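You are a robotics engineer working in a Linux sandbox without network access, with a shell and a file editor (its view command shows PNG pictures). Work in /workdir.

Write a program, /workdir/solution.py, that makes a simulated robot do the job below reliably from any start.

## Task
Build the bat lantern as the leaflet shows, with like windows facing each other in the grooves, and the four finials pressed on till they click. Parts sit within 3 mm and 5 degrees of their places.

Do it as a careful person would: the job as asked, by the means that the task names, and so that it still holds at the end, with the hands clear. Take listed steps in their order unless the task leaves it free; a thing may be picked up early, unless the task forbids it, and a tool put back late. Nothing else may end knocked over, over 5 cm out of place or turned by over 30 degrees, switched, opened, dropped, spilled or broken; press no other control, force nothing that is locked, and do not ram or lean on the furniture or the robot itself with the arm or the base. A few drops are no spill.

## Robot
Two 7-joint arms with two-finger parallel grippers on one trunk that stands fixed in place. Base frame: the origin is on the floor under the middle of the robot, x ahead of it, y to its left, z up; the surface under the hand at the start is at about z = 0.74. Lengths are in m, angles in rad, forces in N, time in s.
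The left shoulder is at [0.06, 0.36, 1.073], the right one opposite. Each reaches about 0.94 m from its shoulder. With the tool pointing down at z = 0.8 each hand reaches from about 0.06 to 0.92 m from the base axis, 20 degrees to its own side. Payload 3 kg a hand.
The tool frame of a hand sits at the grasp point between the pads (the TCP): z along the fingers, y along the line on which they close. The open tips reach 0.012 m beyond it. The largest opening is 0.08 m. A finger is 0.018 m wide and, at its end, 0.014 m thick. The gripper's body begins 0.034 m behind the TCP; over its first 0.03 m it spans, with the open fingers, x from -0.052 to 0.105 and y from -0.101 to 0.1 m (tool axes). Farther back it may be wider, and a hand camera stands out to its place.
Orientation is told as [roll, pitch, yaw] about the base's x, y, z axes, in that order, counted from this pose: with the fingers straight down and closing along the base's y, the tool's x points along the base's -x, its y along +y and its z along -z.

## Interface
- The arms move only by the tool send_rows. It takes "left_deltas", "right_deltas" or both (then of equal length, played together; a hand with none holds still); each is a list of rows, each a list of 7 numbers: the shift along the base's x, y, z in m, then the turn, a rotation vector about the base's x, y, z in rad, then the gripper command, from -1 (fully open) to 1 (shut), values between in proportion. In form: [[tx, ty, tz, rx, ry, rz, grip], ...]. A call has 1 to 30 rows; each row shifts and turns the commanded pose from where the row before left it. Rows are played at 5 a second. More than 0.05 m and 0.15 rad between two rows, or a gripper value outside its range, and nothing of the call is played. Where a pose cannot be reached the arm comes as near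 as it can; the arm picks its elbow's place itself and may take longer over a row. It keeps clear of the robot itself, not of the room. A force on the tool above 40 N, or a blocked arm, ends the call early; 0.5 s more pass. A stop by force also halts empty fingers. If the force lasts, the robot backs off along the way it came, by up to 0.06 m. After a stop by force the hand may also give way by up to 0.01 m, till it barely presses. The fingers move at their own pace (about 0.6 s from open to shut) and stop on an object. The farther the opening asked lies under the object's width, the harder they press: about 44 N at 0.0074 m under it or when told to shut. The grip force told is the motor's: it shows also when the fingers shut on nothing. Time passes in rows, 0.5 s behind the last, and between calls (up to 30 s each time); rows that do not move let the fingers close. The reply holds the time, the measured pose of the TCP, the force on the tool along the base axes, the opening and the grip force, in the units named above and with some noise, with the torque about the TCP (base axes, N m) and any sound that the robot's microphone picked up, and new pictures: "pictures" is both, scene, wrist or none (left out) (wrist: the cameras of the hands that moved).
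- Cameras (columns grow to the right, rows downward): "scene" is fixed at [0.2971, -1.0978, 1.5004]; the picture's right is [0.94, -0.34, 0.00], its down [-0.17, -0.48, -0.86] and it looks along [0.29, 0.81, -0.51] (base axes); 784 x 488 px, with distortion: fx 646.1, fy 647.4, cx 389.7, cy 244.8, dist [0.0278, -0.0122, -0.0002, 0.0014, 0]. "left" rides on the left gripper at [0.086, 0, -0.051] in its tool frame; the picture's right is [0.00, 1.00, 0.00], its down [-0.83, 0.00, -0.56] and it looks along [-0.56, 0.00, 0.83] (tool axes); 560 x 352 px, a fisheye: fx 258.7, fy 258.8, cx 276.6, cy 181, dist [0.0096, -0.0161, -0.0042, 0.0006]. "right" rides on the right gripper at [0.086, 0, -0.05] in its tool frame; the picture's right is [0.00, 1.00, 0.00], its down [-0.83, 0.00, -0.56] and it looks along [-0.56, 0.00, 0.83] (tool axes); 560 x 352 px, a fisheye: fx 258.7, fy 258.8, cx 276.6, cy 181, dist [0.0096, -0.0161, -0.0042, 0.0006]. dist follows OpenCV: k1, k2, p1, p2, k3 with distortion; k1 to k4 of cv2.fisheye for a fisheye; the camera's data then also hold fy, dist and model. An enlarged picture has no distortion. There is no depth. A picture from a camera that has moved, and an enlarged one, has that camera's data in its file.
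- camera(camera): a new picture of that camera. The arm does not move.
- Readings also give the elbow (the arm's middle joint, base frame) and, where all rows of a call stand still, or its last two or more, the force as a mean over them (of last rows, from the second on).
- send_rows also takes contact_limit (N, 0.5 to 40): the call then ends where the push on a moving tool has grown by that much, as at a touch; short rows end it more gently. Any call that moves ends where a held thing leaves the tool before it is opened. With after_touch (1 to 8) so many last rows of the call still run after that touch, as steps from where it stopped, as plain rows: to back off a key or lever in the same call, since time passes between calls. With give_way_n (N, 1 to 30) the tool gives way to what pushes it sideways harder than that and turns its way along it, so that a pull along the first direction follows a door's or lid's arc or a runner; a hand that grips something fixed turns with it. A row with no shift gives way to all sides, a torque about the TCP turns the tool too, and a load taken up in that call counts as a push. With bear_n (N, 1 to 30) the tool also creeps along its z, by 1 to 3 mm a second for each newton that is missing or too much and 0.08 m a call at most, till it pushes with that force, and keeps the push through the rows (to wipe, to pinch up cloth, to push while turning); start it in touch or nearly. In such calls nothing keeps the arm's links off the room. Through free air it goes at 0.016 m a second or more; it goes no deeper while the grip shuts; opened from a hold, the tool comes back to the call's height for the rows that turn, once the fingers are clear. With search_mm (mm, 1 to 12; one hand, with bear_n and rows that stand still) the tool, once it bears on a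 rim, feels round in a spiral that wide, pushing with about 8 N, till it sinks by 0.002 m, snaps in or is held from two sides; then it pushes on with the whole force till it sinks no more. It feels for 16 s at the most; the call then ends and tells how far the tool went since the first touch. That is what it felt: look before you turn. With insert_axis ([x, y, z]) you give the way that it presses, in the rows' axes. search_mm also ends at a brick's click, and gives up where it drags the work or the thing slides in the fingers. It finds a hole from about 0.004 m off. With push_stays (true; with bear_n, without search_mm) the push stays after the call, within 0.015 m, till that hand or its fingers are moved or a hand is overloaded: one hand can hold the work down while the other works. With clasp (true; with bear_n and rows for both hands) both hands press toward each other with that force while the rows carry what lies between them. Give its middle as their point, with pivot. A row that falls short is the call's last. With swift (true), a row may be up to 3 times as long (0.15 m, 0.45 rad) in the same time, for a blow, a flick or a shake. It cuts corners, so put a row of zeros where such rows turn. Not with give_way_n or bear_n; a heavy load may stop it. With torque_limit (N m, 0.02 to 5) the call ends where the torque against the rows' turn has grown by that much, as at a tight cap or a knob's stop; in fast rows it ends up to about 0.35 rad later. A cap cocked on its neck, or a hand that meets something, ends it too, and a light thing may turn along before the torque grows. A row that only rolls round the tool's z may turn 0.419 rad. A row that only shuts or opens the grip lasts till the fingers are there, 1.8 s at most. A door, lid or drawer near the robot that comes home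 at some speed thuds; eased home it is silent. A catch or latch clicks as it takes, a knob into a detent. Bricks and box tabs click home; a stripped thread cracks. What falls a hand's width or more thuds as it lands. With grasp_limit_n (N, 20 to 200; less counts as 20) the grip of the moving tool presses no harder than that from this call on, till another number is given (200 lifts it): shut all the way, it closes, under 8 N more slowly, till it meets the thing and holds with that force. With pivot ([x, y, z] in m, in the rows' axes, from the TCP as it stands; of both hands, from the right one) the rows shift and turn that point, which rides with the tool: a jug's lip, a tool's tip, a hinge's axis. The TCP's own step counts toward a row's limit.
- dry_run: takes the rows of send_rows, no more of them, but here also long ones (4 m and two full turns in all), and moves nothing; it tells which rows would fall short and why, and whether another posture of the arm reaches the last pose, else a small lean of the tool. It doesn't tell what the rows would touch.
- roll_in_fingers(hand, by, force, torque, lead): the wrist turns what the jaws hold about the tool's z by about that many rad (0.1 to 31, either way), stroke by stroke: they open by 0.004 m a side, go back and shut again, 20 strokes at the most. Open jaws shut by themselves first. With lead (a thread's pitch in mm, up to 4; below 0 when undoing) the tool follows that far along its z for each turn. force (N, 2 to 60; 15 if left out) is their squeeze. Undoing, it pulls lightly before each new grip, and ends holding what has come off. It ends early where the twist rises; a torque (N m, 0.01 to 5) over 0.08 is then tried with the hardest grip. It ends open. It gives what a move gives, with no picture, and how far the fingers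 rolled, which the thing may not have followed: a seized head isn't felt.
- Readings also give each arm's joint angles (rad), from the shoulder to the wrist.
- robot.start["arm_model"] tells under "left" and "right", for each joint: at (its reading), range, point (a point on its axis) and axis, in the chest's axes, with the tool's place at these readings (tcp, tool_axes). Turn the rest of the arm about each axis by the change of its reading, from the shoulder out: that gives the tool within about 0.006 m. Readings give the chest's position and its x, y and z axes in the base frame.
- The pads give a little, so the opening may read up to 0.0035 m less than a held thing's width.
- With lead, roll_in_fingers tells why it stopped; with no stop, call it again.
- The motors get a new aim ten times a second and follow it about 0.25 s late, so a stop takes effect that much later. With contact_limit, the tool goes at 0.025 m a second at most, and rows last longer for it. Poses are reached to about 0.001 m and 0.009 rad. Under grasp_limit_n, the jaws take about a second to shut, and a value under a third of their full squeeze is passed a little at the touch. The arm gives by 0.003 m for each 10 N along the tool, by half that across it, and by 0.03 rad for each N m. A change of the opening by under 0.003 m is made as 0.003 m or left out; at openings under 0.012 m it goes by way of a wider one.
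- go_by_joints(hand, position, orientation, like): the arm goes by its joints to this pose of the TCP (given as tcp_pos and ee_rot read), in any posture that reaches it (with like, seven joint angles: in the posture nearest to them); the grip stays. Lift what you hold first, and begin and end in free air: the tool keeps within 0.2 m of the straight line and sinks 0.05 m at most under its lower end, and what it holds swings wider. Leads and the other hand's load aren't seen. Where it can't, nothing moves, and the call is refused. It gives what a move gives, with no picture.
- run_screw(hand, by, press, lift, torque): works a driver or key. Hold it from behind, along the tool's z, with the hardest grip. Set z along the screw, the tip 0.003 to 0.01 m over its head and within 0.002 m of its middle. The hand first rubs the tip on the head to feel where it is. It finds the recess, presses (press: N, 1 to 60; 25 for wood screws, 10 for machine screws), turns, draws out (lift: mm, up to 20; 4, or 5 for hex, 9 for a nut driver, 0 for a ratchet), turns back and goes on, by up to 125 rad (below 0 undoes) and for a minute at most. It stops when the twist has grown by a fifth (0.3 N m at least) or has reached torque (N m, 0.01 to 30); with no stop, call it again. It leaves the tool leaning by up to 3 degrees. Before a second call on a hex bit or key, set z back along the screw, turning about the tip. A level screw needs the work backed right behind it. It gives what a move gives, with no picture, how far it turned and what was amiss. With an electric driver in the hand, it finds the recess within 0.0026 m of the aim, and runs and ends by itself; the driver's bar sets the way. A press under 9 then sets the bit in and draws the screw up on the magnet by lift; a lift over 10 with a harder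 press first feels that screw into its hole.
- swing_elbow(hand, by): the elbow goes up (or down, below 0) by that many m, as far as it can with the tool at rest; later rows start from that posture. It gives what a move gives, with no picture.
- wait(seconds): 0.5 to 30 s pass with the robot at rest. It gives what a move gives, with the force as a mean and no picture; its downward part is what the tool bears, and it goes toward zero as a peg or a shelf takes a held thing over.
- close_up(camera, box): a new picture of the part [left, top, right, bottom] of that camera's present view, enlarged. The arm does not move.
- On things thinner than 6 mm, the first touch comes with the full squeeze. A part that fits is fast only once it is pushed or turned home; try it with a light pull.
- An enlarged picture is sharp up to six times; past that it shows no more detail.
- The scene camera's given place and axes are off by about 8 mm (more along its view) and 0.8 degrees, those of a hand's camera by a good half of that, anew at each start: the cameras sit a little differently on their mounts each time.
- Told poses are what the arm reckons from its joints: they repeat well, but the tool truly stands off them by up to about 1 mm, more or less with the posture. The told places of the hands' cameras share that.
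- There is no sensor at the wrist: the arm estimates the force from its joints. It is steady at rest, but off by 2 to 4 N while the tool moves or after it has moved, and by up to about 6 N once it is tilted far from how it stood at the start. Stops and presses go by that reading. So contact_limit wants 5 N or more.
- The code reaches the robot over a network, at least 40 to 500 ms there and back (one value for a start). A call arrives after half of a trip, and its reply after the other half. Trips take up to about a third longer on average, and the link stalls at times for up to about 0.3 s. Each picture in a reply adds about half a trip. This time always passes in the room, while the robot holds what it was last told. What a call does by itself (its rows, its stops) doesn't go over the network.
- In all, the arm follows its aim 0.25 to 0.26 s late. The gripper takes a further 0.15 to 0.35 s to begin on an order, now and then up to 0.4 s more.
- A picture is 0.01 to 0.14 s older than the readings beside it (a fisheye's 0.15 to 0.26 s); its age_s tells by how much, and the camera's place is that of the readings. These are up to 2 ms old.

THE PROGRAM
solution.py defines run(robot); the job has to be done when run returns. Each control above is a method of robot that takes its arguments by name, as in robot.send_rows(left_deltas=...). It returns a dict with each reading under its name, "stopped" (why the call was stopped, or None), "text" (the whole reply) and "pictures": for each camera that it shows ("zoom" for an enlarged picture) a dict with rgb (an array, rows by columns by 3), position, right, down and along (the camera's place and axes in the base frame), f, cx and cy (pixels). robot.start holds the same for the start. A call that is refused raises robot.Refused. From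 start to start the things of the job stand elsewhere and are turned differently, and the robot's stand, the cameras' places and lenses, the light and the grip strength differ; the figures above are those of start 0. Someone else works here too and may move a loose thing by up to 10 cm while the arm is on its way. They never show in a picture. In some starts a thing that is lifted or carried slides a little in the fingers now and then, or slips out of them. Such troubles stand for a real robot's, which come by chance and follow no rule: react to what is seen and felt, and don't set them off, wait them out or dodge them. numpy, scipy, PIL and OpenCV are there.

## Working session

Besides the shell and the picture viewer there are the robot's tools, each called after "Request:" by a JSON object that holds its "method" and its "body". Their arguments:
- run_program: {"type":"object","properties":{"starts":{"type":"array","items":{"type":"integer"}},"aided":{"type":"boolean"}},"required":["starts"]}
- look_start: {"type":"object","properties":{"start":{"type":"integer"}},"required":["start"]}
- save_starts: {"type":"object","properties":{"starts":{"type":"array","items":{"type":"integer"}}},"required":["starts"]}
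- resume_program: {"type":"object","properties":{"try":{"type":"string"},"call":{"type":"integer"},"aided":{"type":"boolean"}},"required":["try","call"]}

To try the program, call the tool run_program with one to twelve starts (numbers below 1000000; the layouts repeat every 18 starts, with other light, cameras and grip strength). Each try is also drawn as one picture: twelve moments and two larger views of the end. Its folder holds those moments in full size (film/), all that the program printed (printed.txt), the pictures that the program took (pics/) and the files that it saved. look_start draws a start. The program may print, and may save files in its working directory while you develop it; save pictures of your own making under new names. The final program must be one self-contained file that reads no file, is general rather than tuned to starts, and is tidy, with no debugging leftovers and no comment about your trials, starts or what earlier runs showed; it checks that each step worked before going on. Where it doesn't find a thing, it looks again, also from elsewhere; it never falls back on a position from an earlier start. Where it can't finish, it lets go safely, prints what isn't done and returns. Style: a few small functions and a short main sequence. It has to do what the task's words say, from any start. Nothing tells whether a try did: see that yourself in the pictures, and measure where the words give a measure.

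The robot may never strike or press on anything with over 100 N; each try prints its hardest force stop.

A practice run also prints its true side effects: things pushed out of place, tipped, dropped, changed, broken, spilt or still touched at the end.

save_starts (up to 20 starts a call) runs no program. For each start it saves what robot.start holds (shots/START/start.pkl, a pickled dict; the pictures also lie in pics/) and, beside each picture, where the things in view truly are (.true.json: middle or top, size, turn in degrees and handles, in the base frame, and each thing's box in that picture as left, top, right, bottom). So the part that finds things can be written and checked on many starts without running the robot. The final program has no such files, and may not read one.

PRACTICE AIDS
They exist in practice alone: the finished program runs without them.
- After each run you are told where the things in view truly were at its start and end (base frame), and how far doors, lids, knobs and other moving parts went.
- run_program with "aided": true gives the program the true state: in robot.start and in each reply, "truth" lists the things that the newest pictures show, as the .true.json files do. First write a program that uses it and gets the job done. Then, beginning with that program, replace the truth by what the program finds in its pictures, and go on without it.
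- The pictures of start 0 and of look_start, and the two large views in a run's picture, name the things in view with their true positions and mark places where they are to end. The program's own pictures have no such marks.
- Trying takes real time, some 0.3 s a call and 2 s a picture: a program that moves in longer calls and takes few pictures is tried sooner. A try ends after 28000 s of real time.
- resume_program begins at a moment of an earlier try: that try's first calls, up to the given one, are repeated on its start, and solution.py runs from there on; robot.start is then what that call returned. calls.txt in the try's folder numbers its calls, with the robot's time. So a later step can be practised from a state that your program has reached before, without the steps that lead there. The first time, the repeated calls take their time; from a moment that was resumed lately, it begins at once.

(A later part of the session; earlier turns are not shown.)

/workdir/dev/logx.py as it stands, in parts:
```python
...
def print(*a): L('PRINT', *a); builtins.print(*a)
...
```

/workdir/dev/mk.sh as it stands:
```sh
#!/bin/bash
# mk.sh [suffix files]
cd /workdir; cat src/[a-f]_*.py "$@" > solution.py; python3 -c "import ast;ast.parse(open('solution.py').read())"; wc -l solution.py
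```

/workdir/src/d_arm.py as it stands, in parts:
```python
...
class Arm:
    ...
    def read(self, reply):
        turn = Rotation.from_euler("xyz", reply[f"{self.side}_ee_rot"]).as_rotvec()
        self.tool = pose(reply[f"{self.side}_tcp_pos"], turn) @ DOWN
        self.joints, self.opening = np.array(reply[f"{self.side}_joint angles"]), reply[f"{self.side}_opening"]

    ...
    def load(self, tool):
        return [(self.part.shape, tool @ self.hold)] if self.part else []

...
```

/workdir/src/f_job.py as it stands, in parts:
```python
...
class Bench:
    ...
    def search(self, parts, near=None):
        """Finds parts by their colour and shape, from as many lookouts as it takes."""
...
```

View /workdir/runs/036_start118/film.png

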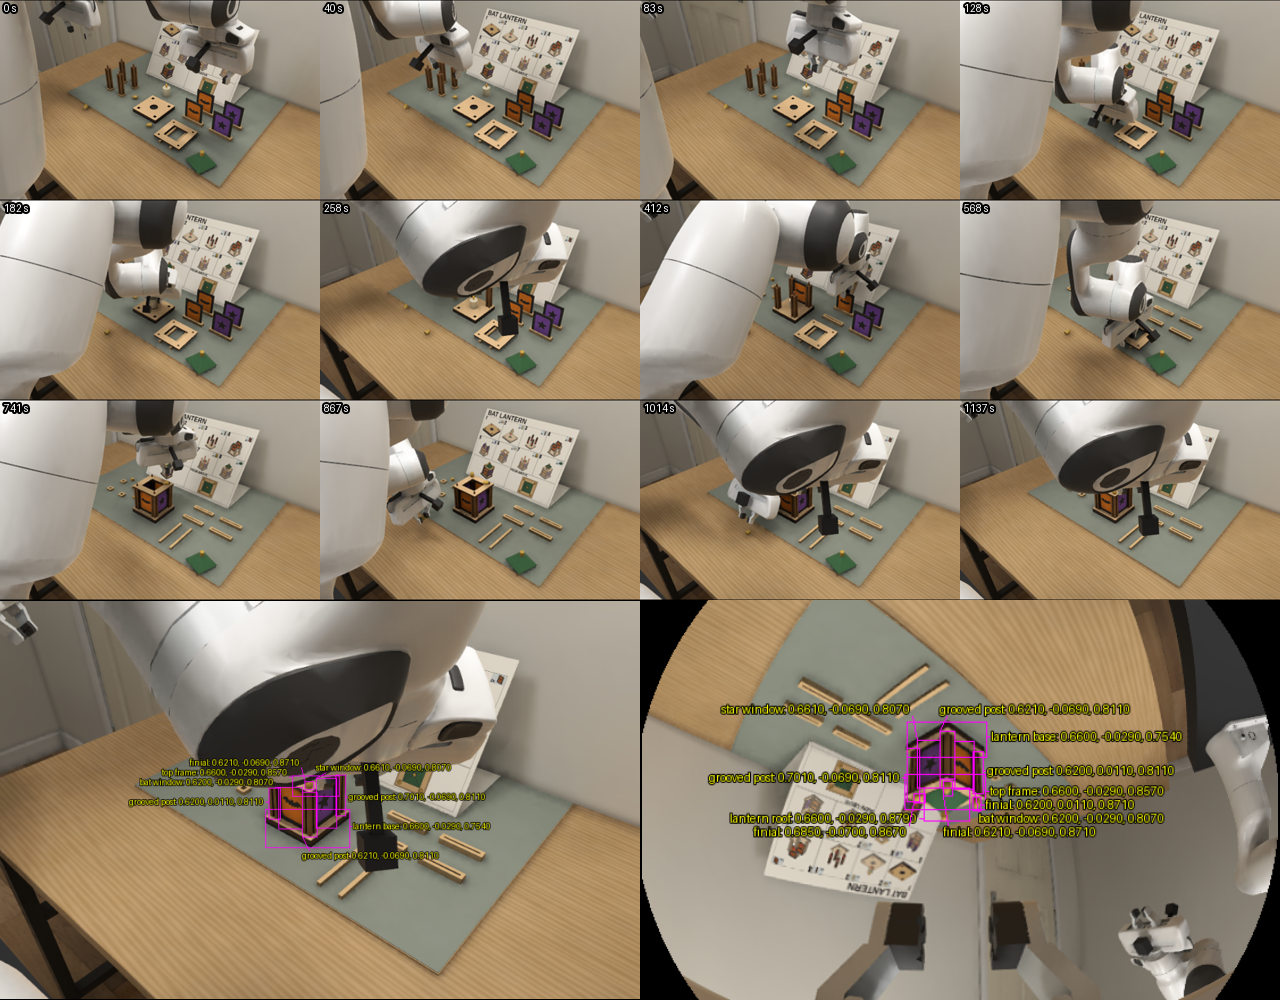

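```bash
cd /workdir; ls runs/036_start118 runs/036_start118/film; ls runs/036_start118/pics | wc -l; tail -130 runs/036_start118/calls.txt | cut -c1-200
```

```text
runs/036_start118:
calls.txt
film
film.png
pics
printed.txt
solution.py

runs/036_start118/film:
00_0s.png
01_40s.png
02_83s.png
03_128s.png
04_182s.png
05_258s.png
06_412s.png
07_568s.png
08_741s.png
09_867s.png
10_1014s.png
11_1137s.png
280
397 857.6 s send_rows
398 858.5 s send_rows
399 860.3 s send_rows
400 867.1 s send_rows
401 869.2 s send_rows
402 869.5 s close_up
403 869.8 s close_up
404 874.0 s send_rows
405 877.1 s send_rows
406 878.2 s send_rows
407 879.5 s send_rows
408 881.5 s send_rows
409 881.7 s close_up
410 886.0 s send_rows
411 887.0 s send_rows
412 893.8 s send_rows
413 895.1 s send_rows
414 895.4 s close_up
415 899.3 s send_rows
416 901.8 s send_rows
417 903.0 s send_rows
418 903.9 s send_rows
419 905.6 s send_rows
420 912.7 s send_rows
421 914.2 s send_rows
422 914.5 s close_up
423 914.8 s close_up
424 917.5 s send_rows
425 920.0 s send_rows
426 921.2 s send_rows
427 922.5 s send_rows
428 924.5 s send_rows
429 924.7 s close_up
430 933.8 s send_rows
431 935.0 s send_rows
432 938.9 s send_rows
433 939.2 s close_up
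434 942.9 s send_rows
435 944.2 s send_rows
436 946.7 s send_rows
437 948.1 s send_rows
438 949.0 s send_rows
439 950.8 s send_rows
440 954.2 s send_rows
441 954.4 s close_up
442 955.6 s close_up
443 959.0 s send_rows
444 962.8 s send_rows
445 965.1 s send_rows
446 967.1 s send_rows
447 969.1 s send_rows
448 969.3 s close_up
449 970.4 s close_up
450 975.4 s send_rows
451 976.7 s send_rows
452 981.1 s send_rows
453 981.3 s close_up
454 985.2 s send_rows
455 986.5 s send_rows
456 989.3 s send_rows
457 990.6 s send_rows
458 991.5 s send_rows
459 993.3 s send_rows
460 997.0 s send_rows
461 997.3 s close_up
462 997.6 s close_up
463 1000.3 s send_rows
464 1002.8 s send_rows
465 1003.9 s send_rows
466 1005.1 s send_rows
467 1007.0 s send_rows
468 1007.3 s close_up
469 1009.3 s send_rows
470 1014.4 s send_rows
471 1014.6 s close_up
472 1018.3 s send_rows
473 1019.6 s send_rows
474 1022.1 s send_rows
475 1023.5 s send_rows
476 1024.4 s send_rows
477 1026.1 s send_rows
478 1033.0 s send_rows
479 1033.3 s close_up
480 1033.6 s close_up
481 1036.3 s send_rows
482 1038.6 s send_rows
483 1039.9 s send_rows
484 1041.2 s send_rows
485 1043.2 s send_rows
486 1043.5 s close_up
487 1051.9 s send_rows
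488 1052.9 s send_rows
489 1056.8 s send_rows
490 1057.0 s close_up
491 1060.9 s send_rows
492 1062.2 s send_rows
493 1065.0 s send_rows
494 1066.3 s send_rows
495 1067.2 s send_rows
496 1069.0 s send_rows
497 1072.2 s send_rows
498 1072.4 s close_up
499 1074.6 s close_up
500 1078.1 s send_rows
501 1079.4 s send_rows
502 1083.4 s send_rows
503 1085.7 s send_rows
504 1088.1 s send_rows
505 1090.0 s send_rows
506 1090.2 s close_up
507 1092.6 s close_up
508 1094.7 s send_rows
509 1098.5 s send_rows
510 1098.7 s close_up
511 1102.7 s send_rows
512 1105.4 s send_rows
513 1106.7 s send_rows
514 1107.7 s send_rows
515 1109.4 s send_rows
516 1114.1 s send_rows
517 1114.3 s close_up
518 1115.6 s close_up
519 1119.6 s send_rows
520 1121.0 s send_rows
521 1124.5 s send_rows
522 1125.8 s send_rows
523 1127.7 s send_rows
524 1128.0 s close_up
525 1130.8 s close_up
526 1136.7 s send_rows
```

```bash
cd /workdir && ls runs/036_start118/pics | tail -44 | grep png | tr '\n' ' '; cat dev/mont.py; cat dev/resume.py; cat dev/logx.py
```

```text
494_zoom.png 495_zoom.png 502_zoom.png 503_zoom.png 507_zoom.png 515_zoom.png 516_zoom.png 522_zoom.png 526_zoom.png 534_zoom.png 535_zoom.png 541_zoom.png 545_zoom.png 554_zoom.png 555_zoom.png 562_zoom.png 563_zoom.png 566_zoom.png 573_zoom.png 574_zoom.png 581_zoom.png 582_zoom.png import sys,cv2,numpy as np
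def mont(files,out,cols=2,scale=1.0):
    ims=[]
    for f in files:
        im=cv2.imread(f)
        if scale!=1: im=cv2.resize(im,None,fx=scale,fy=scale,interpolation=cv2.INTER_AREA if scale<1 else cv2.INTER_CUBIC)
        cv2.putText(im,f.split('/')[-1][:-4],(3,14),cv2.FONT_HERSHEY_SIMPLEX,0.45,(0,255,255),1)
        ims.append(im)
    h=max(i.shape[0] for i in ims); w=max(i.shape[1] for i in ims)
    rows=(len(ims)+cols-1)//cols
    g=np.zeros((rows*h,cols*w,3),np.uint8)
    for k,im in enumerate(ims): g[k//cols*h:k//cols*h+im.shape[0],k%cols*w:k%cols*w+im.shape[1]]=im
    cv2.imwrite(out,g)
if __name__=='__main__':
    mont(sys.argv[4:],sys.argv[1],int(sys.argv[2]),float(sys.argv[3]))
# resume.py run:call ... -> writes solution.py that goes on from whichever of those states matches robot.start
import sys,pickle,base64,subprocess
sts=[]
for a in sys.argv[1:]:
    if ':' not in a: continue
    run,call=a.split(':'); f=open(f'/workdir/runs/{run}/states.pkl','rb')
    while True:
        st=pickle.load(f)
        if st['call']==int(call): break
    sts.append(st)
open('/tmp/res.py','w').write(f'''
import base64
_STS = pickle.loads(base64.b64decode({base64.b64encode(pickle.dumps(sts))!r}))
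def _init(self, robot):
    s = robot.start
    if 'left_joint angles' in s: _ST = min(_STS, key=lambda t: sum(norm(a['joints'] - s[a['side'] + '_joint angles']) for a in t['arms']))
    else:
        at_ = np.array(next(iter(s['pictures'].values()))['position']); _ST = min(_STS, key=lambda t: min(norm((a['tool'] @ a['eye'])[:3, 3] - at_) for a in t['arms']))
    _S['calls'] = _ST['call']
    self.robot, self.arms, self.parts = robot, [], lantern_parts()
    for d in _ST['arms']:
        a = Arm.__new__(Arm); vars(a).update(d, robot=robot, part=None); a.lens['rgb'] = np.zeros(a.lens['rgb'], np.uint8); self.arms.append(a)
    for q, d in zip(self.parts, _ST['parts']): vars(q).update(d)
    self.base, self.board, self.working = self.parts[0], _ST['board'], [self.arms[i] for i in _ST['working']]
Bench.__init__ = _init
''')
subprocess.run(['/workdir/dev/mk.sh','dev/logx.py','/tmp/res.py']+[a for a in sys.argv[1:] if ':' not in a])


# ======== development logging
import builtins, traceback, time, os, re, pickle
_LOG = open('log.txt', 'w'); _S = dict(n=0, truth=[], clock=0, depth=0, quiet=0)
def L(*a): builtins.print('%6.1f' % _S['clock'], *a, file=_LOG); _LOG.flush()
def print(*a): L('PRINT', *a); builtins.print(*a)
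_N = {id(v): k for k, v in list(globals().items()) if isinstance(v, Shape)}
def _r(v, d=1): return np.round(np.asarray(v, float), d).tolist()
def _show(T): return '%s rpy%s' % (_r(T[:3, 3] / MM), _r(Rotation.from_matrix(T[:3, :3]).as_euler('xyz', degrees=True)))
def _d(a, b): s = step_between(a, b); return '%s %s' % (_r(s[:3] / MM, 2), _r(s[3:] / DEG, 2))
def _overlay(view, shape, place, others, text):
    im = np.ascontiguousarray(np.asarray(view.lens['rgb'])[:, :, ::-1]).copy()
    px, ac, _, _ = outline(view, shape, place, others, np.eye(4))
    if len(px):
        off, s = edge_offsets(view, px, ac, 2)
        for p, o, ss in zip(px, off, s):
            cv2.circle(im, tuple(np.round(p * 16).astype(int).tolist()), 8, (0, 255, 0) if abs(o) < 1.2 and ss > 0.5 else (255, 0, 255), -1, cv2.LINE_AA, 4)
    cv2.putText(im, '%d %s' % (_S['n'], text), (4, 16), 0, 0.55, (0, 255, 255), 2)
    return cv2.resize(im, (im.shape[1] * 560 // im.shape[0], 560))
_TN = dict(BASE='lantern base', CANDLE='pillar candle', POST='grooved post', BAT='bat window', STAR='star window', FRAME='top frame', FINIAL='finial', ROOF='lantern roof')
def _truth(shape, place):
    c = moved(place, shape.middle); ts = [t for t in _S['truth'] if t['name'] == _TN.get(_N.get(id(shape), 'BASE'))]
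    if not ts: return ''
    t = min(ts, key=lambda t: norm(t['centre'] - c)); return 'TRUTH d%s yaw %s tilt %s' % (_r((c - t['centre']) / MM), t['yaw'], t['tilt'])
_fit = fit
def _dump(name, thing):
    with open(name, 'ab') as f: pickle.dump(thing, f)
def _names(things): return [(_N[id(s)], p) for s, p in things]
def _view(v): return dict(key=(_r(v.lens['position'], 4), round(v.lens['cx'], 1), round(v.lens['cy'], 1)), camera=v.camera, screens=_names(v.screens))
def _shares(shape, place, views, others):
    out = []
    for view in views:
        px, ac, _, _ = outline(view, shape, place, others, np.eye(4))
        if len(px) > 10:
            off, s = edge_offsets(view, px, ac, 2); out.append('%.2f/%d' % ((s * (abs(off) < 1.2)).mean(), len(px)))
        else: out.append('-')
    return ' '.join(out)
def _report(tag, shape, guess, place, share, views, others):
    _S['n'] += 1
    cv2.imwrite('f%03d.jpg' % _S['n'], np.hstack([_overlay(v, shape, place, others, '%s %.2f' % (_N.get(id(shape)), share)) for v in views]), [1, 85])
    L('   %s#%d' % (tag, _S['n']), _N.get(id(shape), 'LANTERN'), 'sh %.2f (%s)' % (share, _shares(shape, place, views, others)), 'moved', _d(guess, place), 'at', _show(place), _truth(shape, place))
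def fit(shape, guess, views, spread, others=(), frame=None):
    place, share = _fit(shape, guess, views, spread, others, frame)
    if not _S['quiet']: _report('fit', shape, guess, place, share, views, others)
    return place, share
def _quiet(f, *a):
    _S['quiet'] += 1
    try: return f(*a)
    finally: _S['quiet'] -= 1
_nof = fit_near_or_far
def fit_near_or_far(shape, guess, views, near, far, others, frame=None):
    place, share = _quiet(_nof, shape, guess, views, near, far, others, frame)
    if not _S['quiet']:
        _report('nof', shape, guess, place, share, views, others)
        if id(shape) in _N: _dump('fits.pkl', dict(n=_S['n'], who=traceback.extract_stack()[-3].name, shape=_N[id(shape)], guess=guess, views=[_view(v) for v in views], near=near, far=far, others=_names(others), frame=frame, place=place, share=share, truth=_S['truth']))
    return place, share
_best_guess = best_guess
def best_guess(shape, guesses, views, things):
    place, share = _quiet(_best_guess, shape, guesses, views, things)
    _report('rest%d' % len(guesses), shape, place, place, share, views, things)
    _dump('fits.pkl', dict(n=_S['n'], who='rest', shape=_N[id(shape)], views=[_view(v) for v in views], guesses=guesses, others=_names(things), place=place, share=share, truth=_S['truth']))
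    return place, share
_T0, _CAP = time.time(), 3300
class _Robot:
    def __init__(self, robot): self._r = robot; self.start = robot.start; self.Refused = robot.Refused; _S['truth'] = robot.start.get('truth', [])
    def __getattr__(self, name):
        def call(**kw):
            if time.time() - _T0 > _CAP: raise RuntimeError('real time cap')
            try: reply = getattr(self._r, name)(**kw)
            except self.Refused as e: L('      REFUSED', name, str(e)[:600]); _S['calls'] = _S.get('calls', 0) + 1; raise
            _S['calls'] = _S.get('calls', 0) + 1
            _S['clock'] = reply.get('clock', _S['clock']); _S['truth'] = reply.get('truth') or _S['truth']
            extra = [l for l in reply['text'].split('\n') if re.search('sound|hear|click|thud|since|slid|slip', l) and 'truth' not in l]
            if extra: L('      TEXT', [e[:200] for e in extra])
            return reply
        return call
_play = Arm.play
def _logged_play(self, waypoints, stride=0.04, rests=1, **options):
    reply = _play(self, waypoints, stride, rests, **options)
    if options and (options != {'contact_limit': 10} or len(waypoints) != 2) or reply['stopped'] or (waypoints and norm(step_between(waypoints[-1], self.tool)[:3]) > 0.002):
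        L('      play', self.side[0], options, 'err', _d(waypoints[-1], self.tool) if waypoints else '', 'z %.1f' % (self.tool[2, 3] / MM), 'F', reply[self.side + '_wrist_force'], 'w', self.opening, re.sub(r' \(\w+ hand\): the force on the tool', '', reply['stopped'] or '')[:60].replace('changed by as much as was asked; the comm', 'touch'))
    if waypoints and not options and norm(step_between(waypoints[-1], self.tool) * np.repeat([10, 1], 3)) > 0.06:
        L('      SHORT', _r(self.joints, 2), re.sub(r'(left|right)_\w+:.*\n', '', reply['text']).replace('\n', ' | ')[:900])
    return reply
Arm.play = _logged_play
def _wrap(cls, name, before=None, after=None):
    inner = getattr(cls, name)
    def outer(self, *a, **k):
        if before: L(name, before(self, *a, **k))
        out = inner(self, *a, **k)
        if after: L('  ->', name, after(self, out, *a, **k))
        return out
    setattr(cls, name, outer)
def _plan(part, pl):
    if pl is None: return 'NONE ' + part.kind.name
    tool = grasp(part.place @ pl.turn, part.shape, pl.grip); put = pl.goal @ inv(part.place @ pl.turn) @ tool
    f = lambda t: '%d/%d' % (np.arctan2(-t[1, 0], -t[0, 0]) / DEG, np.copysign(tilt(t), t[2, 0]))
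    return f"{part.kind.name} w{pl.grip.width/MM:.0f} {pl.arm.side} {f(tool)}>{f(put)} {'seat' if pl.seats else 'aside'} cost {pl.cost:.1f} goal {_r(pl.goal[:3,3]/MM,0)}"
def _wrapf(name, before=None, after=None):
    inner = globals()[name]
    def outer(*a, **k):
        if before: L(name, before(*a, **k))
        out = inner(*a, **k)
        if after and (text := after(out, *a, **k)): L('  ->', name, text)
        return out
    globals()[name] = outer
def _state(s, p, due):
    arms = [{k: (v if k != 'lens' else {**v, 'rgb': np.asarray(v['rgb']).shape}) for k, v in vars(a).items() if k not in ('robot', 'part')} for a in s.arms]
    parts = [dict(place=q.place, last_seen=q.last_seen, seated=q.seated, snapped=q.snapped, grasps=q.grasps, tries=q.tries - (q is p)) for q in s.parts]
    _dump('states.pkl', dict(call=_S.get('calls', 0), arms=arms, parts=parts, board=s.board, working=[s.arms.index(a) for a in s.working], name=p.kind.name))
    return '=========== %s #%d try %d call %d' % (p.kind.name, s.parts.index(p), p.tries, _S.get('calls', 0))
_wrapf('advance', _state, lambda o, b, p, due: 'SEATED' if p.seated else 'off %.1f' % (apart(p.shape, p.place, b.seat_of(p)) / MM) if p.place is not None and b.over_base(p.middle()) else '')
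_wrapf('plan_for', None, lambda o, b, p, *a: _plan(p, o) if traceback.extract_stack()[-4].name != 'shut_in_later' and traceback.extract_stack()[-3].name != 'shut_in_later' else '')
_wrapf('best_sweep', None, lambda o, *a: o and '%s %s pull %s' % (o[0].side, _show(o[1]), _r(o[2] / MM)))
_wrapf('pick', None, lambda o, b, p, pl: 'w %.4f' % pl.arm.opening)
_wrapf('aim', None, lambda o, b, arm, *a: 'goal ' + _show(o) + ' hold ' + _show(arm.hold))
_wrapf('push_in', None, lambda o, arm, goal: '%s off %s' % (o, _d(goal, arm.tool @ arm.hold)))
_wrapf('slide_in', None, lambda o, arm, goal, *a: '%s off %s' % (o, _d(goal, arm.tool @ arm.hold)))
_wrap(Arm, 'unwind', lambda s: s.side + str(_r(s.joints, 2)) + _show(s.tool), lambda s, o: str(_r(s.joints, 2)) + _show(s.tool))
_wrap(Bench, 'find_board', None, lambda s, o, g: _show(o) + ' moved ' + _d(g, o))
_wrap(Bench, 'search', lambda s, ps, *a: [p.kind.name for p in ps])
_wrap(Arm, 'calibrate', None, lambda s, o, *a: 'mount ' + _show(s.mount) + ' base ' + _show(o) + _truth(BASE, o))
_run = run
def run(robot):
    t0 = time.time()
    try: _run(_Robot(robot))
    except Exception: L(traceback.format_exc()); builtins.print(traceback.format_exc()[-700:])
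    L('END real %.0f s cpu %.0f' % (time.time() - t0, time.process_time()))
```

```bash
cd /workdir && p=runs/036_start118/pics; python3 dev/mont.py /tmp/m.png 3 0.75 $p/545_zoom.png $p/554_zoom.png $p/555_zoom.png $p/562_zoom.png $p/563_zoom.png $p/566_zoom.png $p/573_zoom.png $p/574_zoom.png $p/581_zoom.png
```

```text
(no output)
```

View /tmp/m.png

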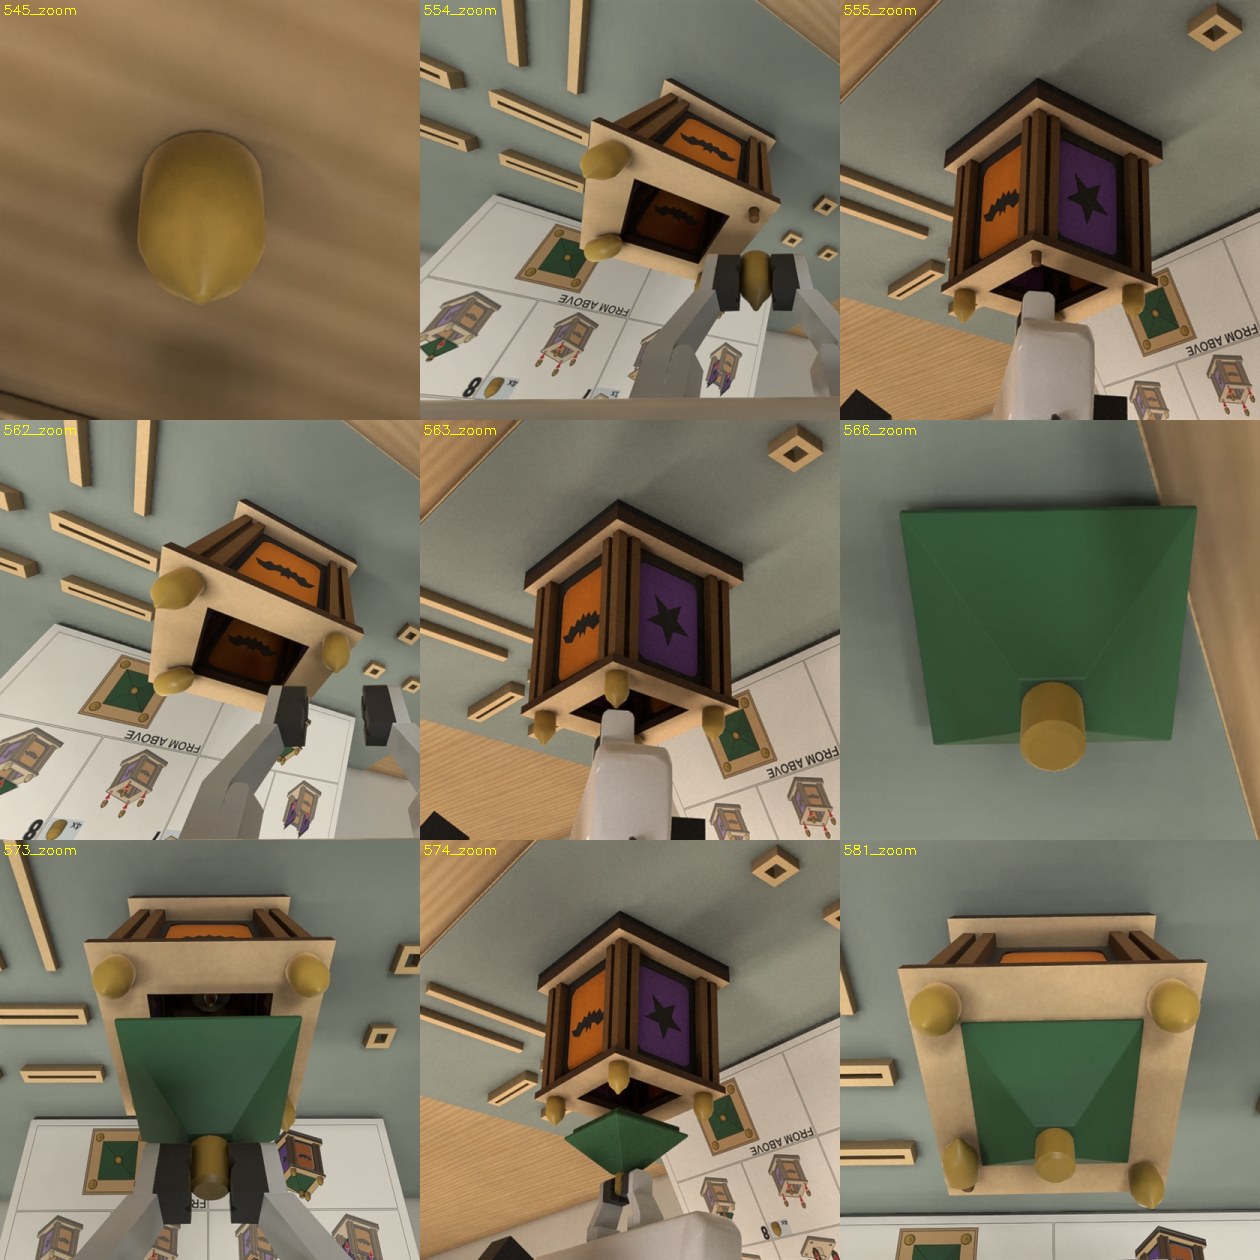

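```bash
cd /workdir && p=runs/036_start118/pics; ls $p | grep png | tail -62 | head -42 | tr '\n' ' '; sed -n 318,398p runs/036_start118/calls.txt | awk '{printf "%s:%s:%s  ", $1,$2,$4}'
```

```text
284_zoom.png 285_zoom.png 288_zoom.png 289_zoom.png 298_zoom.png 299_zoom.png 309_zoom.png 310_zoom.png 313_zoom.png 321_zoom.png 322_zoom.png 330_zoom.png 331_zoom.png 335_zoom.png 343_zoom.png 344_zoom.png 351_zoom.png 355_zoom.png 363_zoom.png 364_zoom.png 378_zoom.png 379_zoom.png 405_zoom.png 413_zoom.png 414_zoom.png 420_zoom.png 423_zoom.png 430_zoom.png 431_zoom.png 439_zoom.png 440_zoom.png 444_zoom.png 454_zoom.png 455_zoom.png 461_zoom.png 466_zoom.png 475_zoom.png 476_zoom.png 482_zoom.png 486_zoom.png 494_zoom.png 495_zoom.png 318:664.9:close_up  319:668.1:send_rows  320:669.4:send_rows  321:670.7:send_rows  322:672.0:send_rows  323:674.8:send_rows  324:692.1:send_rows  325:694.6:send_rows  326:696.9:send_rows  327:699.2:send_rows  328:701.8:send_rows  329:703.7:send_rows  330:704.0:close_up  331:705.9:close_up  332:711.4:send_rows  333:712.9:send_rows  334:716.7:send_rows  335:719.4:send_rows  336:722.1:send_rows  337:723.2:send_rows  338:725.6:send_rows  339:727.5:send_rows  340:728.4:send_rows  341:730.6:send_rows  342:733.3:send_rows  343:736.0:send_rows  344:738.4:send_rows  345:740.3:send_rows  346:741.3:send_rows  347:744.3:send_rows  348:747.0:send_rows  349:748.4:send_rows  350:750.9:send_rows  351:753.2:send_rows  352:755.1:send_rows  353:759.4:send_rows  354:760.3:send_rows  355:764.3:send_rows  356:764.5:close_up  357:768.1:send_rows  358:770.6:send_rows  359:772.0:send_rows  360:772.9:send_rows  361:774.6:send_rows  362:780.4:send_rows  363:780.7:close_up  364:781.0:close_up  365:783.6:send_rows  366:786.1:send_rows  367:787.3:send_rows  368:788.6:send_rows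  369:790.6:send_rows  370:790.8:close_up  371:798.1:send_rows  372:802.5:send_rows  373:802.7:close_up  374:806.6:send_rows  375:809.1:send_rows  376:810.4:send_rows  377:811.4:send_rows  378:813.1:send_rows  379:816.5:send_rows  380:816.7:close_up  381:818.9:close_up  382:822.3:send_rows  383:823.7:send_rows  384:827.9:send_rows  385:830.2:send_rows  386:832.0:send_rows  387:834.0:send_rows  388:834.3:close_up  389:836.6:close_up  390:842.5:send_rows  391:843.9:send_rows  392:848.5:send_rows  393:848.7:close_up  394:852.4:send_rows  395:853.7:send_rows  396:856.2:send_rows  397:857.6:send_rows  398:858.5:send_rows  
```

```bash
cd /workdir && p=runs/036_start118/pics; python3 dev/mont.py /tmp/m.png 3 0.75 $p/351_zoom.png $p/355_zoom.png $p/363_zoom.png $p/364_zoom.png $p/378_zoom.png $p/379_zoom.png $p/413_zoom.png $p/430_zoom.png $p/431_zoom.png
```

```text
(no output)
```

View /tmp/m.png

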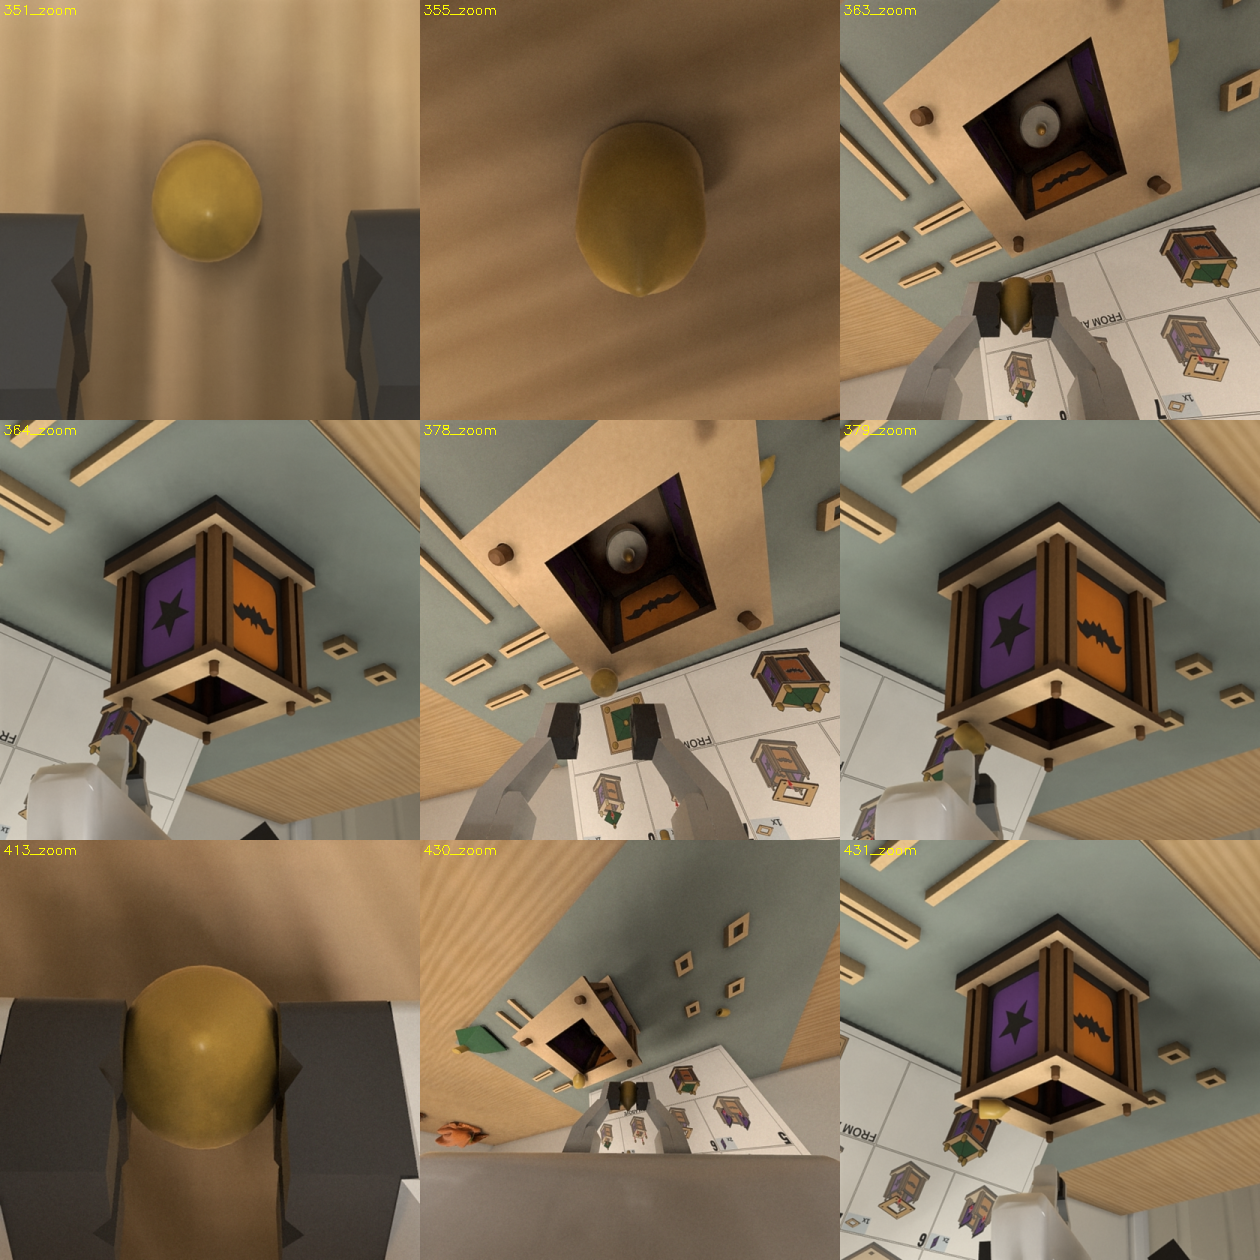

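```bash
cd /workdir && p=runs/036_start117/pics; ls $p | grep png | tr '\n' ' ' | sed 's/.png//g' | cut -c900-; 
```

```text
 336_zoom 337_zoom 348_zoom 349_zoom 357_zoom 358_zoom 364_zoom 365_zoom 374_zoom 375_zoom 378_zoom 379_zoom 388_zoom 389_zoom 400_zoom 401_zoom 404_zoom 405_zoom 413_zoom 414_zoom 423_zoom 424_zoom 427_zoom 428_zoom 437_zoom 438_zoom 445_zoom 446_zoom 449_zoom 457_zoom 458_zoom 466_zoom 467_zoom 470_zoom 480_right 481_zoom 482_zoom 483_zoom 484_zoom 487_right 488_zoom 491_right 492_zoom 497_zoom 507_zoom 508_zoom 514_zoom 518_zoom 527_zoom 528_zoom 535_zoom 536_zoom 540_zoom 549_zoom 550_zoom 556_zoom 560_zoom 569_zoom 570_zoom 579_zoom 580_zoom 590_zoom 598_zoom 599_zoom 606_zoom 610_zoom 618_zoom 619_zoom 626_zoom 627_zoom 639_right 640_zoom 641_zoom 644_right 645_zoom 648_right 649_zoom 655_right 656_zoom 657_zoom 660_right 661_zoom 664_right 665_zoom 670_right 671_zoom 672_zoom 675_right 676_zoom 679_right 680_zoom 686_right 687_zoom 688_zoom 691_right 692_zoom 695_right 696_zoom 701_right 702_zoom 703_zoom 706_right 707_zoom 710_right 711_zoom 717_right 718_zoom 719_zoom 722_right 723_zoom 726_right 727_zoom 732_right 733_zoom 734_zoom 737_right 738_zoom 741_right 742_zoom 748_right 749_zoom 750_zoom 753_right 754_zoom 757_right 758_zoom 763_right 764_zoom 765_zoom 768_right 769_zoom 772_right 773_zoom 779_right 780_zoom 781_zoom 784_right 785_zoom 788_right 789_zoom 794_right 795_zoom 796_zoom 799_right 800_zoom 803_right 804_zoom 810_right 811_zoom 812_zoom 815_right 816_zoom 819_right 820_zoom 825_right 826_zoom 827_zoom 830_right 831_zoom 834_right 835_zoom 841_right 842_zoom 843_zoom 846_right 847_zoom 850_right 851_zoom 856_right 857_zoom 858_zoom 861_right 862_zoom 865_right 866_zoom 872_right 873_zoom 874_zoom 877_right 878_zoom 881_right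 882_zoom 
```

View /workdir/runs/036_start117/film.png

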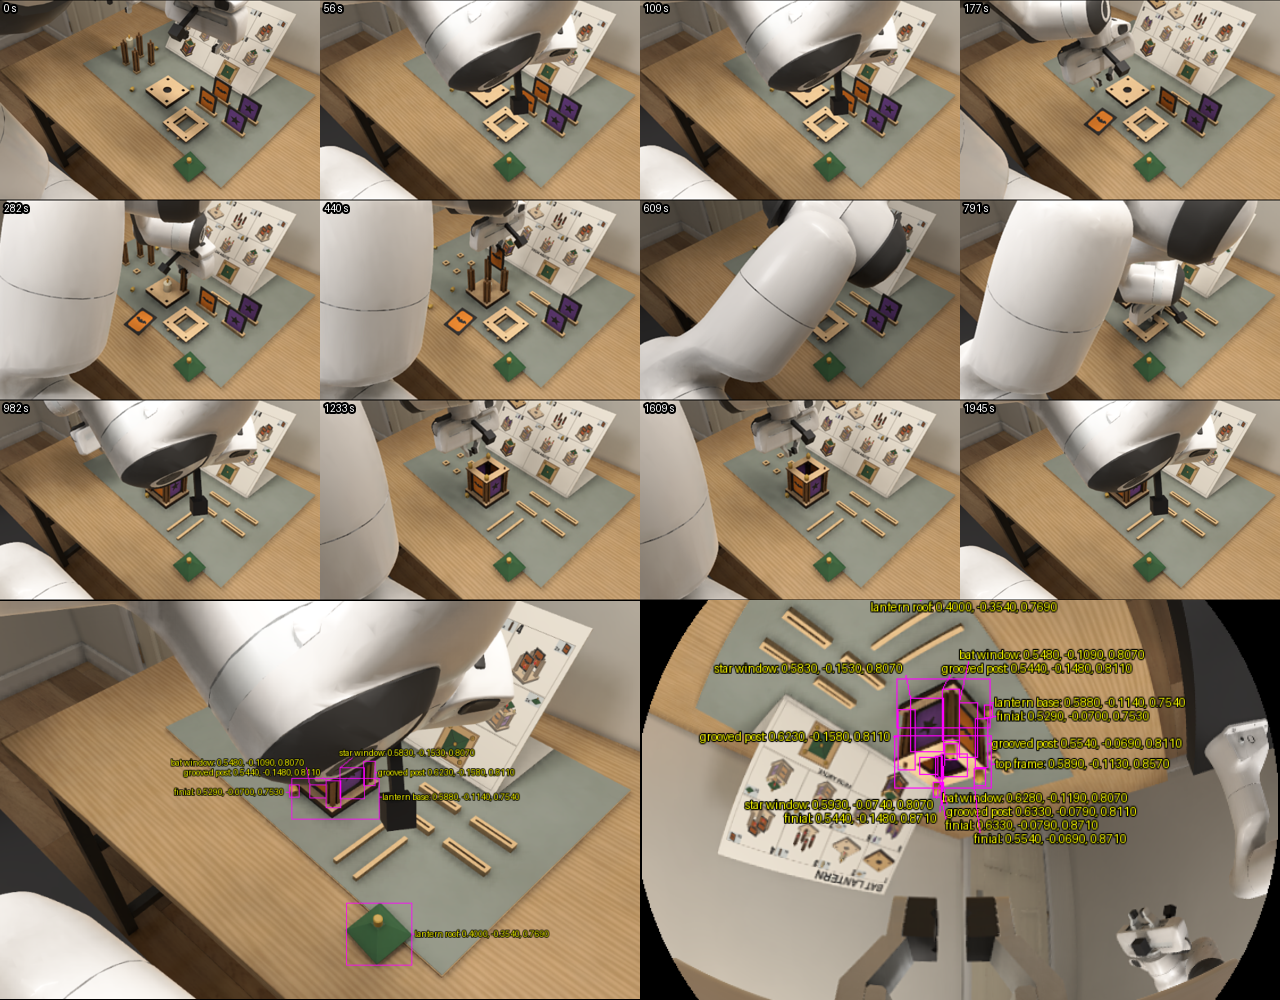

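```bash
cd /workdir && p=runs/036_start117/pics; python3 dev/mont.py /tmp/m.png 3 0.72 $p/466_zoom.png $p/467_zoom.png $p/470_zoom.png $p/480_right.png $p/481_zoom.png $p/482_zoom.png $p/487_right.png $p/488_zoom.png $p/492_zoom.png; python3 - <<'E'
import json
for n in ('470_zoom','481_zoom'):
    print(json.load(open(f'/workdir/runs/036_start117/pics/{n}.json')))
E
```

```text
{'position': [0.5032, -0.091, 0.864], 'right': [-0.9927, 0.1198, 0.0125], 'down': [0.1044, 0.8038, 0.5857], 'along': [0.0602, 0.5827, -0.8105], 'f': 1504.5, 'cx': 301.7, 'cy': 243.4, 'age_s': 0.225}
{'position': [0.403, -0.0077, 1.0318], 'right': [0.0058, 1.0, 0.0011], 'down': [0.927, -0.0058, 0.3751], 'along': [0.3751, -0.0012, -0.927], 'f': 1506.5, 'cx': 301.8, 'cy': 286.0, 'age_s': 0.214}
```

View /tmp/m.png

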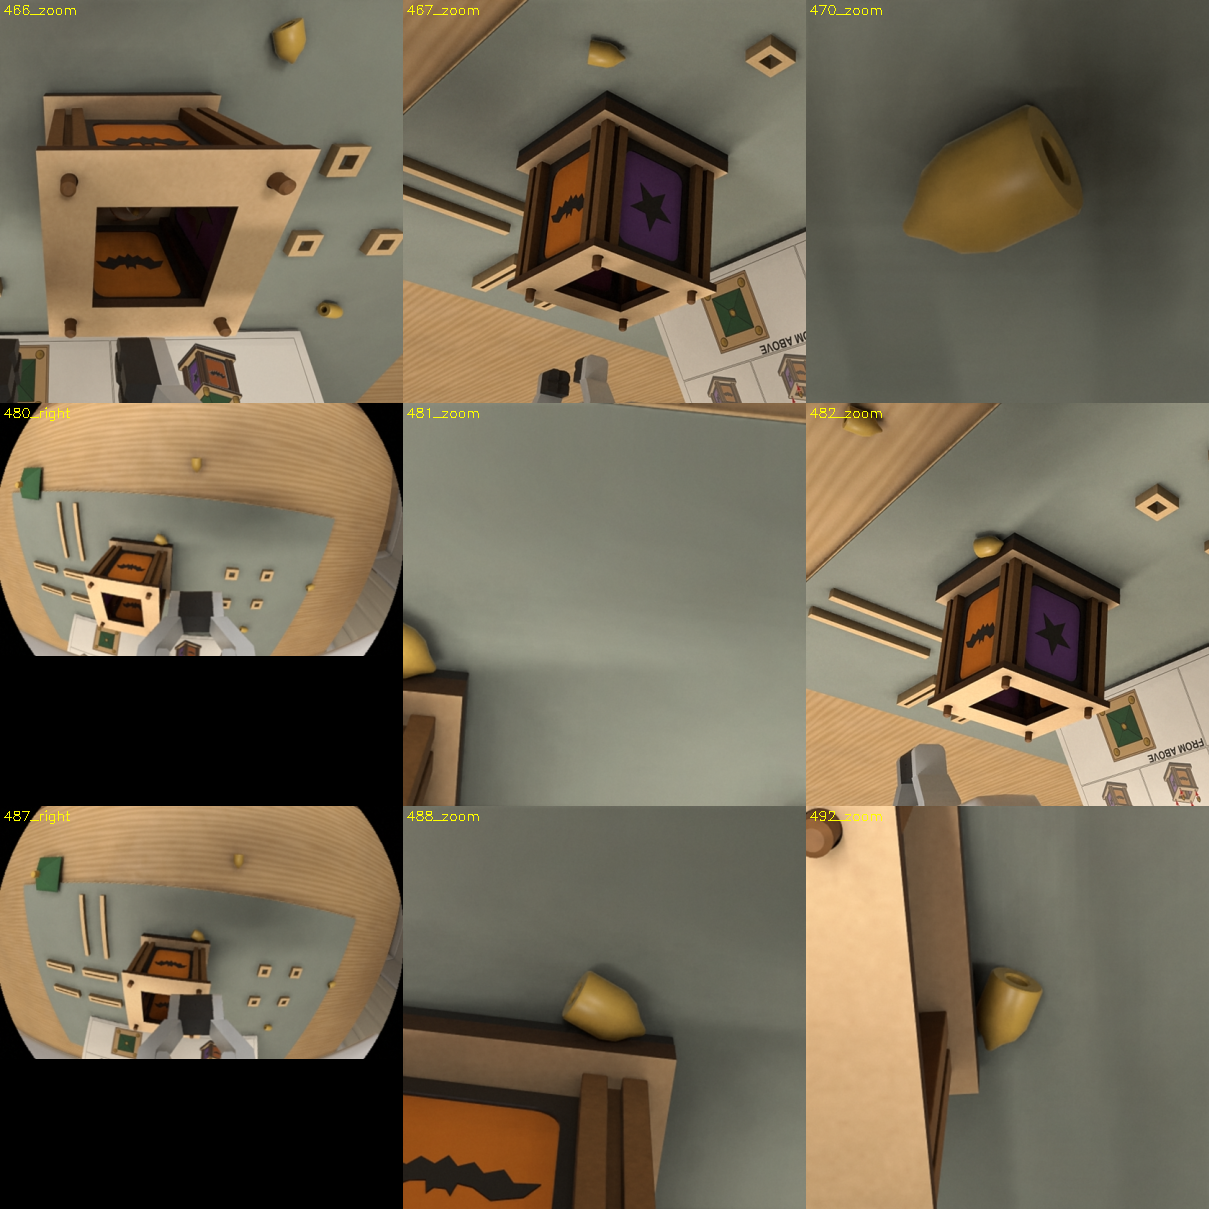

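```bash
cd /workdir && python3 - <<'E'
import glob,re,collections
c=collections.Counter(); ex=collections.defaultdict(list)
for f in sorted(glob.glob('runs/0[12-3][0-9]_*/log.txt')):
    n=int(f[5:8])
    if n<19: continue
    L=open(f).read().split('\n')
    for i,l in enumerate(L):
        m=re.search(r'plan_for finial w(\d+) (\w+) (\S+) (\w+) cost ([\d.]+)',l)
        if not m: continue
        res='?'
        for k in L[i+1:i+60]:
            if '=====' in k: break
            if 'plan_for' in k: res='replanned'; break
            if '-> pick' in k: res='ok'; break
            if 'PRINT' in k: res=k.split('PRINT')[1].strip(); break
        c[m[1],res]+=1
        if res not in('ok',): ex[m[1],res].append((f[5:-8],i+1,m[3],m[5]))
for k in sorted(c): print(k,c[k],ex[k][:12] if 'not where' not in k[1] else '')
E
cat dev/sw.py; cat dev/st.py; sed -n 1,80p dev/drop.py
```

```text
('15', 'ok') 631 []
('15', 'the fingers met something beside the finial') 20 [('020_start56', 327, '136/-6>0/0', '22.9'), ('020_start56', 341, '136/-7>0/0', '26.2'), ('020_start56', 543, '140/4>0/0', '26.1'), ('020_start56', 732, '139/-8>0/0', '26.5'), ('020_start56', 1178, '138/-8>0/0', '26.4'), ('020_start61', 363, '46/48>-59/-30', '15.3'), ('021_start75', 356, '-74/45>-90/-30', '14.2'), ('028_start101', 395, '21/37>-34/-14', '7.8'), ('028_start101', 405, '21/37>-34/-15', '7.8'), ('028_start101', 415, '23/36>-34/-14', '7.3'), ('028_start101', 425, '21/36>-34/-14', '7.5'), ('028_start101', 435, '22/37>-34/-14', '7.7')]
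('15', 'the finial has moved') 9 [('020_start56', 205, '140/39>0/-14', '13.7'), ('020_start56', 357, '-59/-31>-30/29', '12.9'), ('020_start67', 336, '52/-30>0/44', '13.9'), ('021_start68', 289, '-114/45>-90/-29', '13.7'), ('021_start73', 322, '-54/45>-90/-29', '13.7'), ('028_start95', 245, '-94/45>-90/-29', '13.6'), ('028_start96', 408, '-177/-12>-30/15', '9.0'), ('028_start96', 475, '-177/-13>-30/14', '9.1'), ('035_start105', 244, '-23/-15>180/-14', '23.4')]
('15', 'the finial is not between the fingers') 3 [('020_start63', 289, '71/44>-90/-30', '13.9'), ('028_start95', 250, '-85/45>-90/-29', '16.6'), ('035_start106', 59, '151/15>0/14', '24.1')]
('15', 'the finial is not where it was seen') 53 
('15', 'the left arm did not arrive: it fell short') 2 [('025_start80', 297, '-118/45>-90/-30', '13.5'), ('025_start80', 321, '-50/45>-90/-30', '13.9')]
('23', 'ok') 68 []
('23', 'the fingers met something beside the finial') 6 [('020_start56', 968, '123/5>-15/0', '27.7'), ('020_start56', 982, '152/-7>15/0', '29.9'), ('020_start64', 308, '99/2>-120/0', '27.2'), ('025_start93', 303, '-92/-5>-15/0', '27.3'), ('028_start91', 58, '-85/2>59/0', '25.4'), ('028_start91', 68, '95/-2>-120/0', '25.6')]
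('23', 'the finial is not between the fingers') 1 [('021_start75', 366, '-13/20>59/29', '29.0')]
('23', 'the finial is not where it was seen') 2 
('23', 'the finial slipped out of the fingers') 1 [('028_start92', 114, '-70/-18>-120/-14', '26.2')]
# finial against the built lantern: is there a grasp or a sweep?
exec(open('/workdir/dev/p1.py').read().split("if __name__")[0])
from multiprocessing import Pool
def job(seed):
    r=np.random.default_rng(seed); s=int(r.integers(18)); b=bench_of(s)
    for p in b.parts[1:]:
        if p.shape not in (ROOF,): p.place=b.base.place@p.seat; p.seated=True
    f=b.parts[14]; f.seated=False
    if b.parts[15].place is None: b.parts.pop(15)
    side=int(r.integers(4))*90; along=r.uniform(-55,55); yaw=r.choice([90,-90,r.uniform(0,360)])+r.normal()*4; up=r.random()<0.15; g=r.uniform(0,12)
    P=spin(Z,yaw)@(np.eye(4) if up else LYING)@pose(-FINIAL.middle); c=moved(P,FINIAL.corners)
    f.place=b.base.place@spin(Z,side)@pose([0.056+g*MM-c[:,0].min(),along*MM,-c[:,2].min()])@P
    out=[]; t0=time.time()
    for k in range(4):
        pl=plan_for(b,f,True,b.things(f))
        if pl: out.append(desc(f,pl)); break
        w=best_sweep(b.arms,f,b.things(f),0.746)
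        if w is None: out.append('NONE'); break
        arm,tool,shift=w; on=gap(fingers(tool,0),[(FINIAL,f.place)])<0
        out.append('sweep%s %s %d/%d %s'%('ON' if on else '',arm.side[0],np.arctan2(-tool[1,0],-tool[0,0])/DEG,np.copysign(tilt(tool),tool[2,0]),np.round(shift[:2]/MM)))
        f.grasps.append(tool); f.place=pose(shift-CELL*unit(shift))@f.place
    return 'seed %d L%d side %d along %.0f gap %.0f yaw %.0f%s %.0fs: '%(seed,s,side,along,g,yaw,' up'*up,time.time()-t0)+' ; '.join(out)
if __name__=='__main__':
    S=list(map(int,sys.argv[1:]))
    for r in Pool(2).imap(job,S): print(r,flush=True)
exec(open('/workdir/dev/p1.py').read().split("if __name__")[0])
def states(run):
    f=open(f'/workdir/runs/{run}/states.pkl','rb')
    while True:
        try: yield pickle.load(f)
        except EOFError: return
def bench_at(run,call):
    st=next(s for s in states(run) if s['call']==call); b=Bench.__new__(Bench); b.arms=[]; b.parts=lantern_parts()
    for d in st['arms']:
        a=Arm.__new__(Arm); vars(a).update(d,robot=None,part=None); a.lens['rgb']=np.zeros(a.lens['rgb'],np.uint8); b.arms.append(a)
    for q,d in zip(b.parts,st['parts']): vars(q).update(d)
    b.base,b.board,b.working=b.parts[0],st['board'],[b.arms[i] for i in st['working']]
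    return b

# ======== dev harness: lets go of chosen parts on the way, to practise the recovery
_DR = dict(rnd=None, done=set())
_hplay = Arm.play
def _dropping(self, waypoints, stride=0.04, rests=1, **options):
    if _DR['rnd'] is None: _DR['rnd'] = np.random.default_rng(int(abs(self.robot.start['left_tcp_pos'][0]) * 1e4 + abs(self.robot.start['right_tcp_pos'][1]) * 1e7) + _DROP_SEED)
    rnd, part = _DR['rnd'], self.part
    if part and id(part) not in _DR['done'] and traceback.extract_stack()[-2].name == 'travel':
        _DR['done'].add(id(part))
        if rnd.uniform() < _DROP.get(part.kind.name, 0):
            pts = np.array([self.tool[:3, 3]] + [w[:3, 3] for w in waypoints]); cum = np.r_[0, np.cumsum(norm(np.diff(pts, axis=0), axis=1))]
            s = rnd.uniform(0.03, 1) * cum[-1]; k = np.searchsorted(cum, s) - 1
            a = ([self.tool] + list(waypoints))[k]; st = step_between(a, waypoints[k]) * (s - cum[k]) / (cum[k + 1] - cum[k])
            last = pose(turn=st[3:]) @ a; last[:3, 3] = a[:3, 3] + st[:3]
            _hplay(self, list(waypoints[:k]) + [last], stride, 0)
            self.part, part.last_seen = None, self.tool @ self.hold
            self.set_opening(self.width + 0.012)
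            L('DROPPED', part.kind.name, _show(part.last_seen), 'frac %.2f' % (s / cum[-1]))
            raise Trouble(f"the {part.kind.name} was let fall")
    return _hplay(self, waypoints, stride, rests, **options)
Arm.play = _dropping
```

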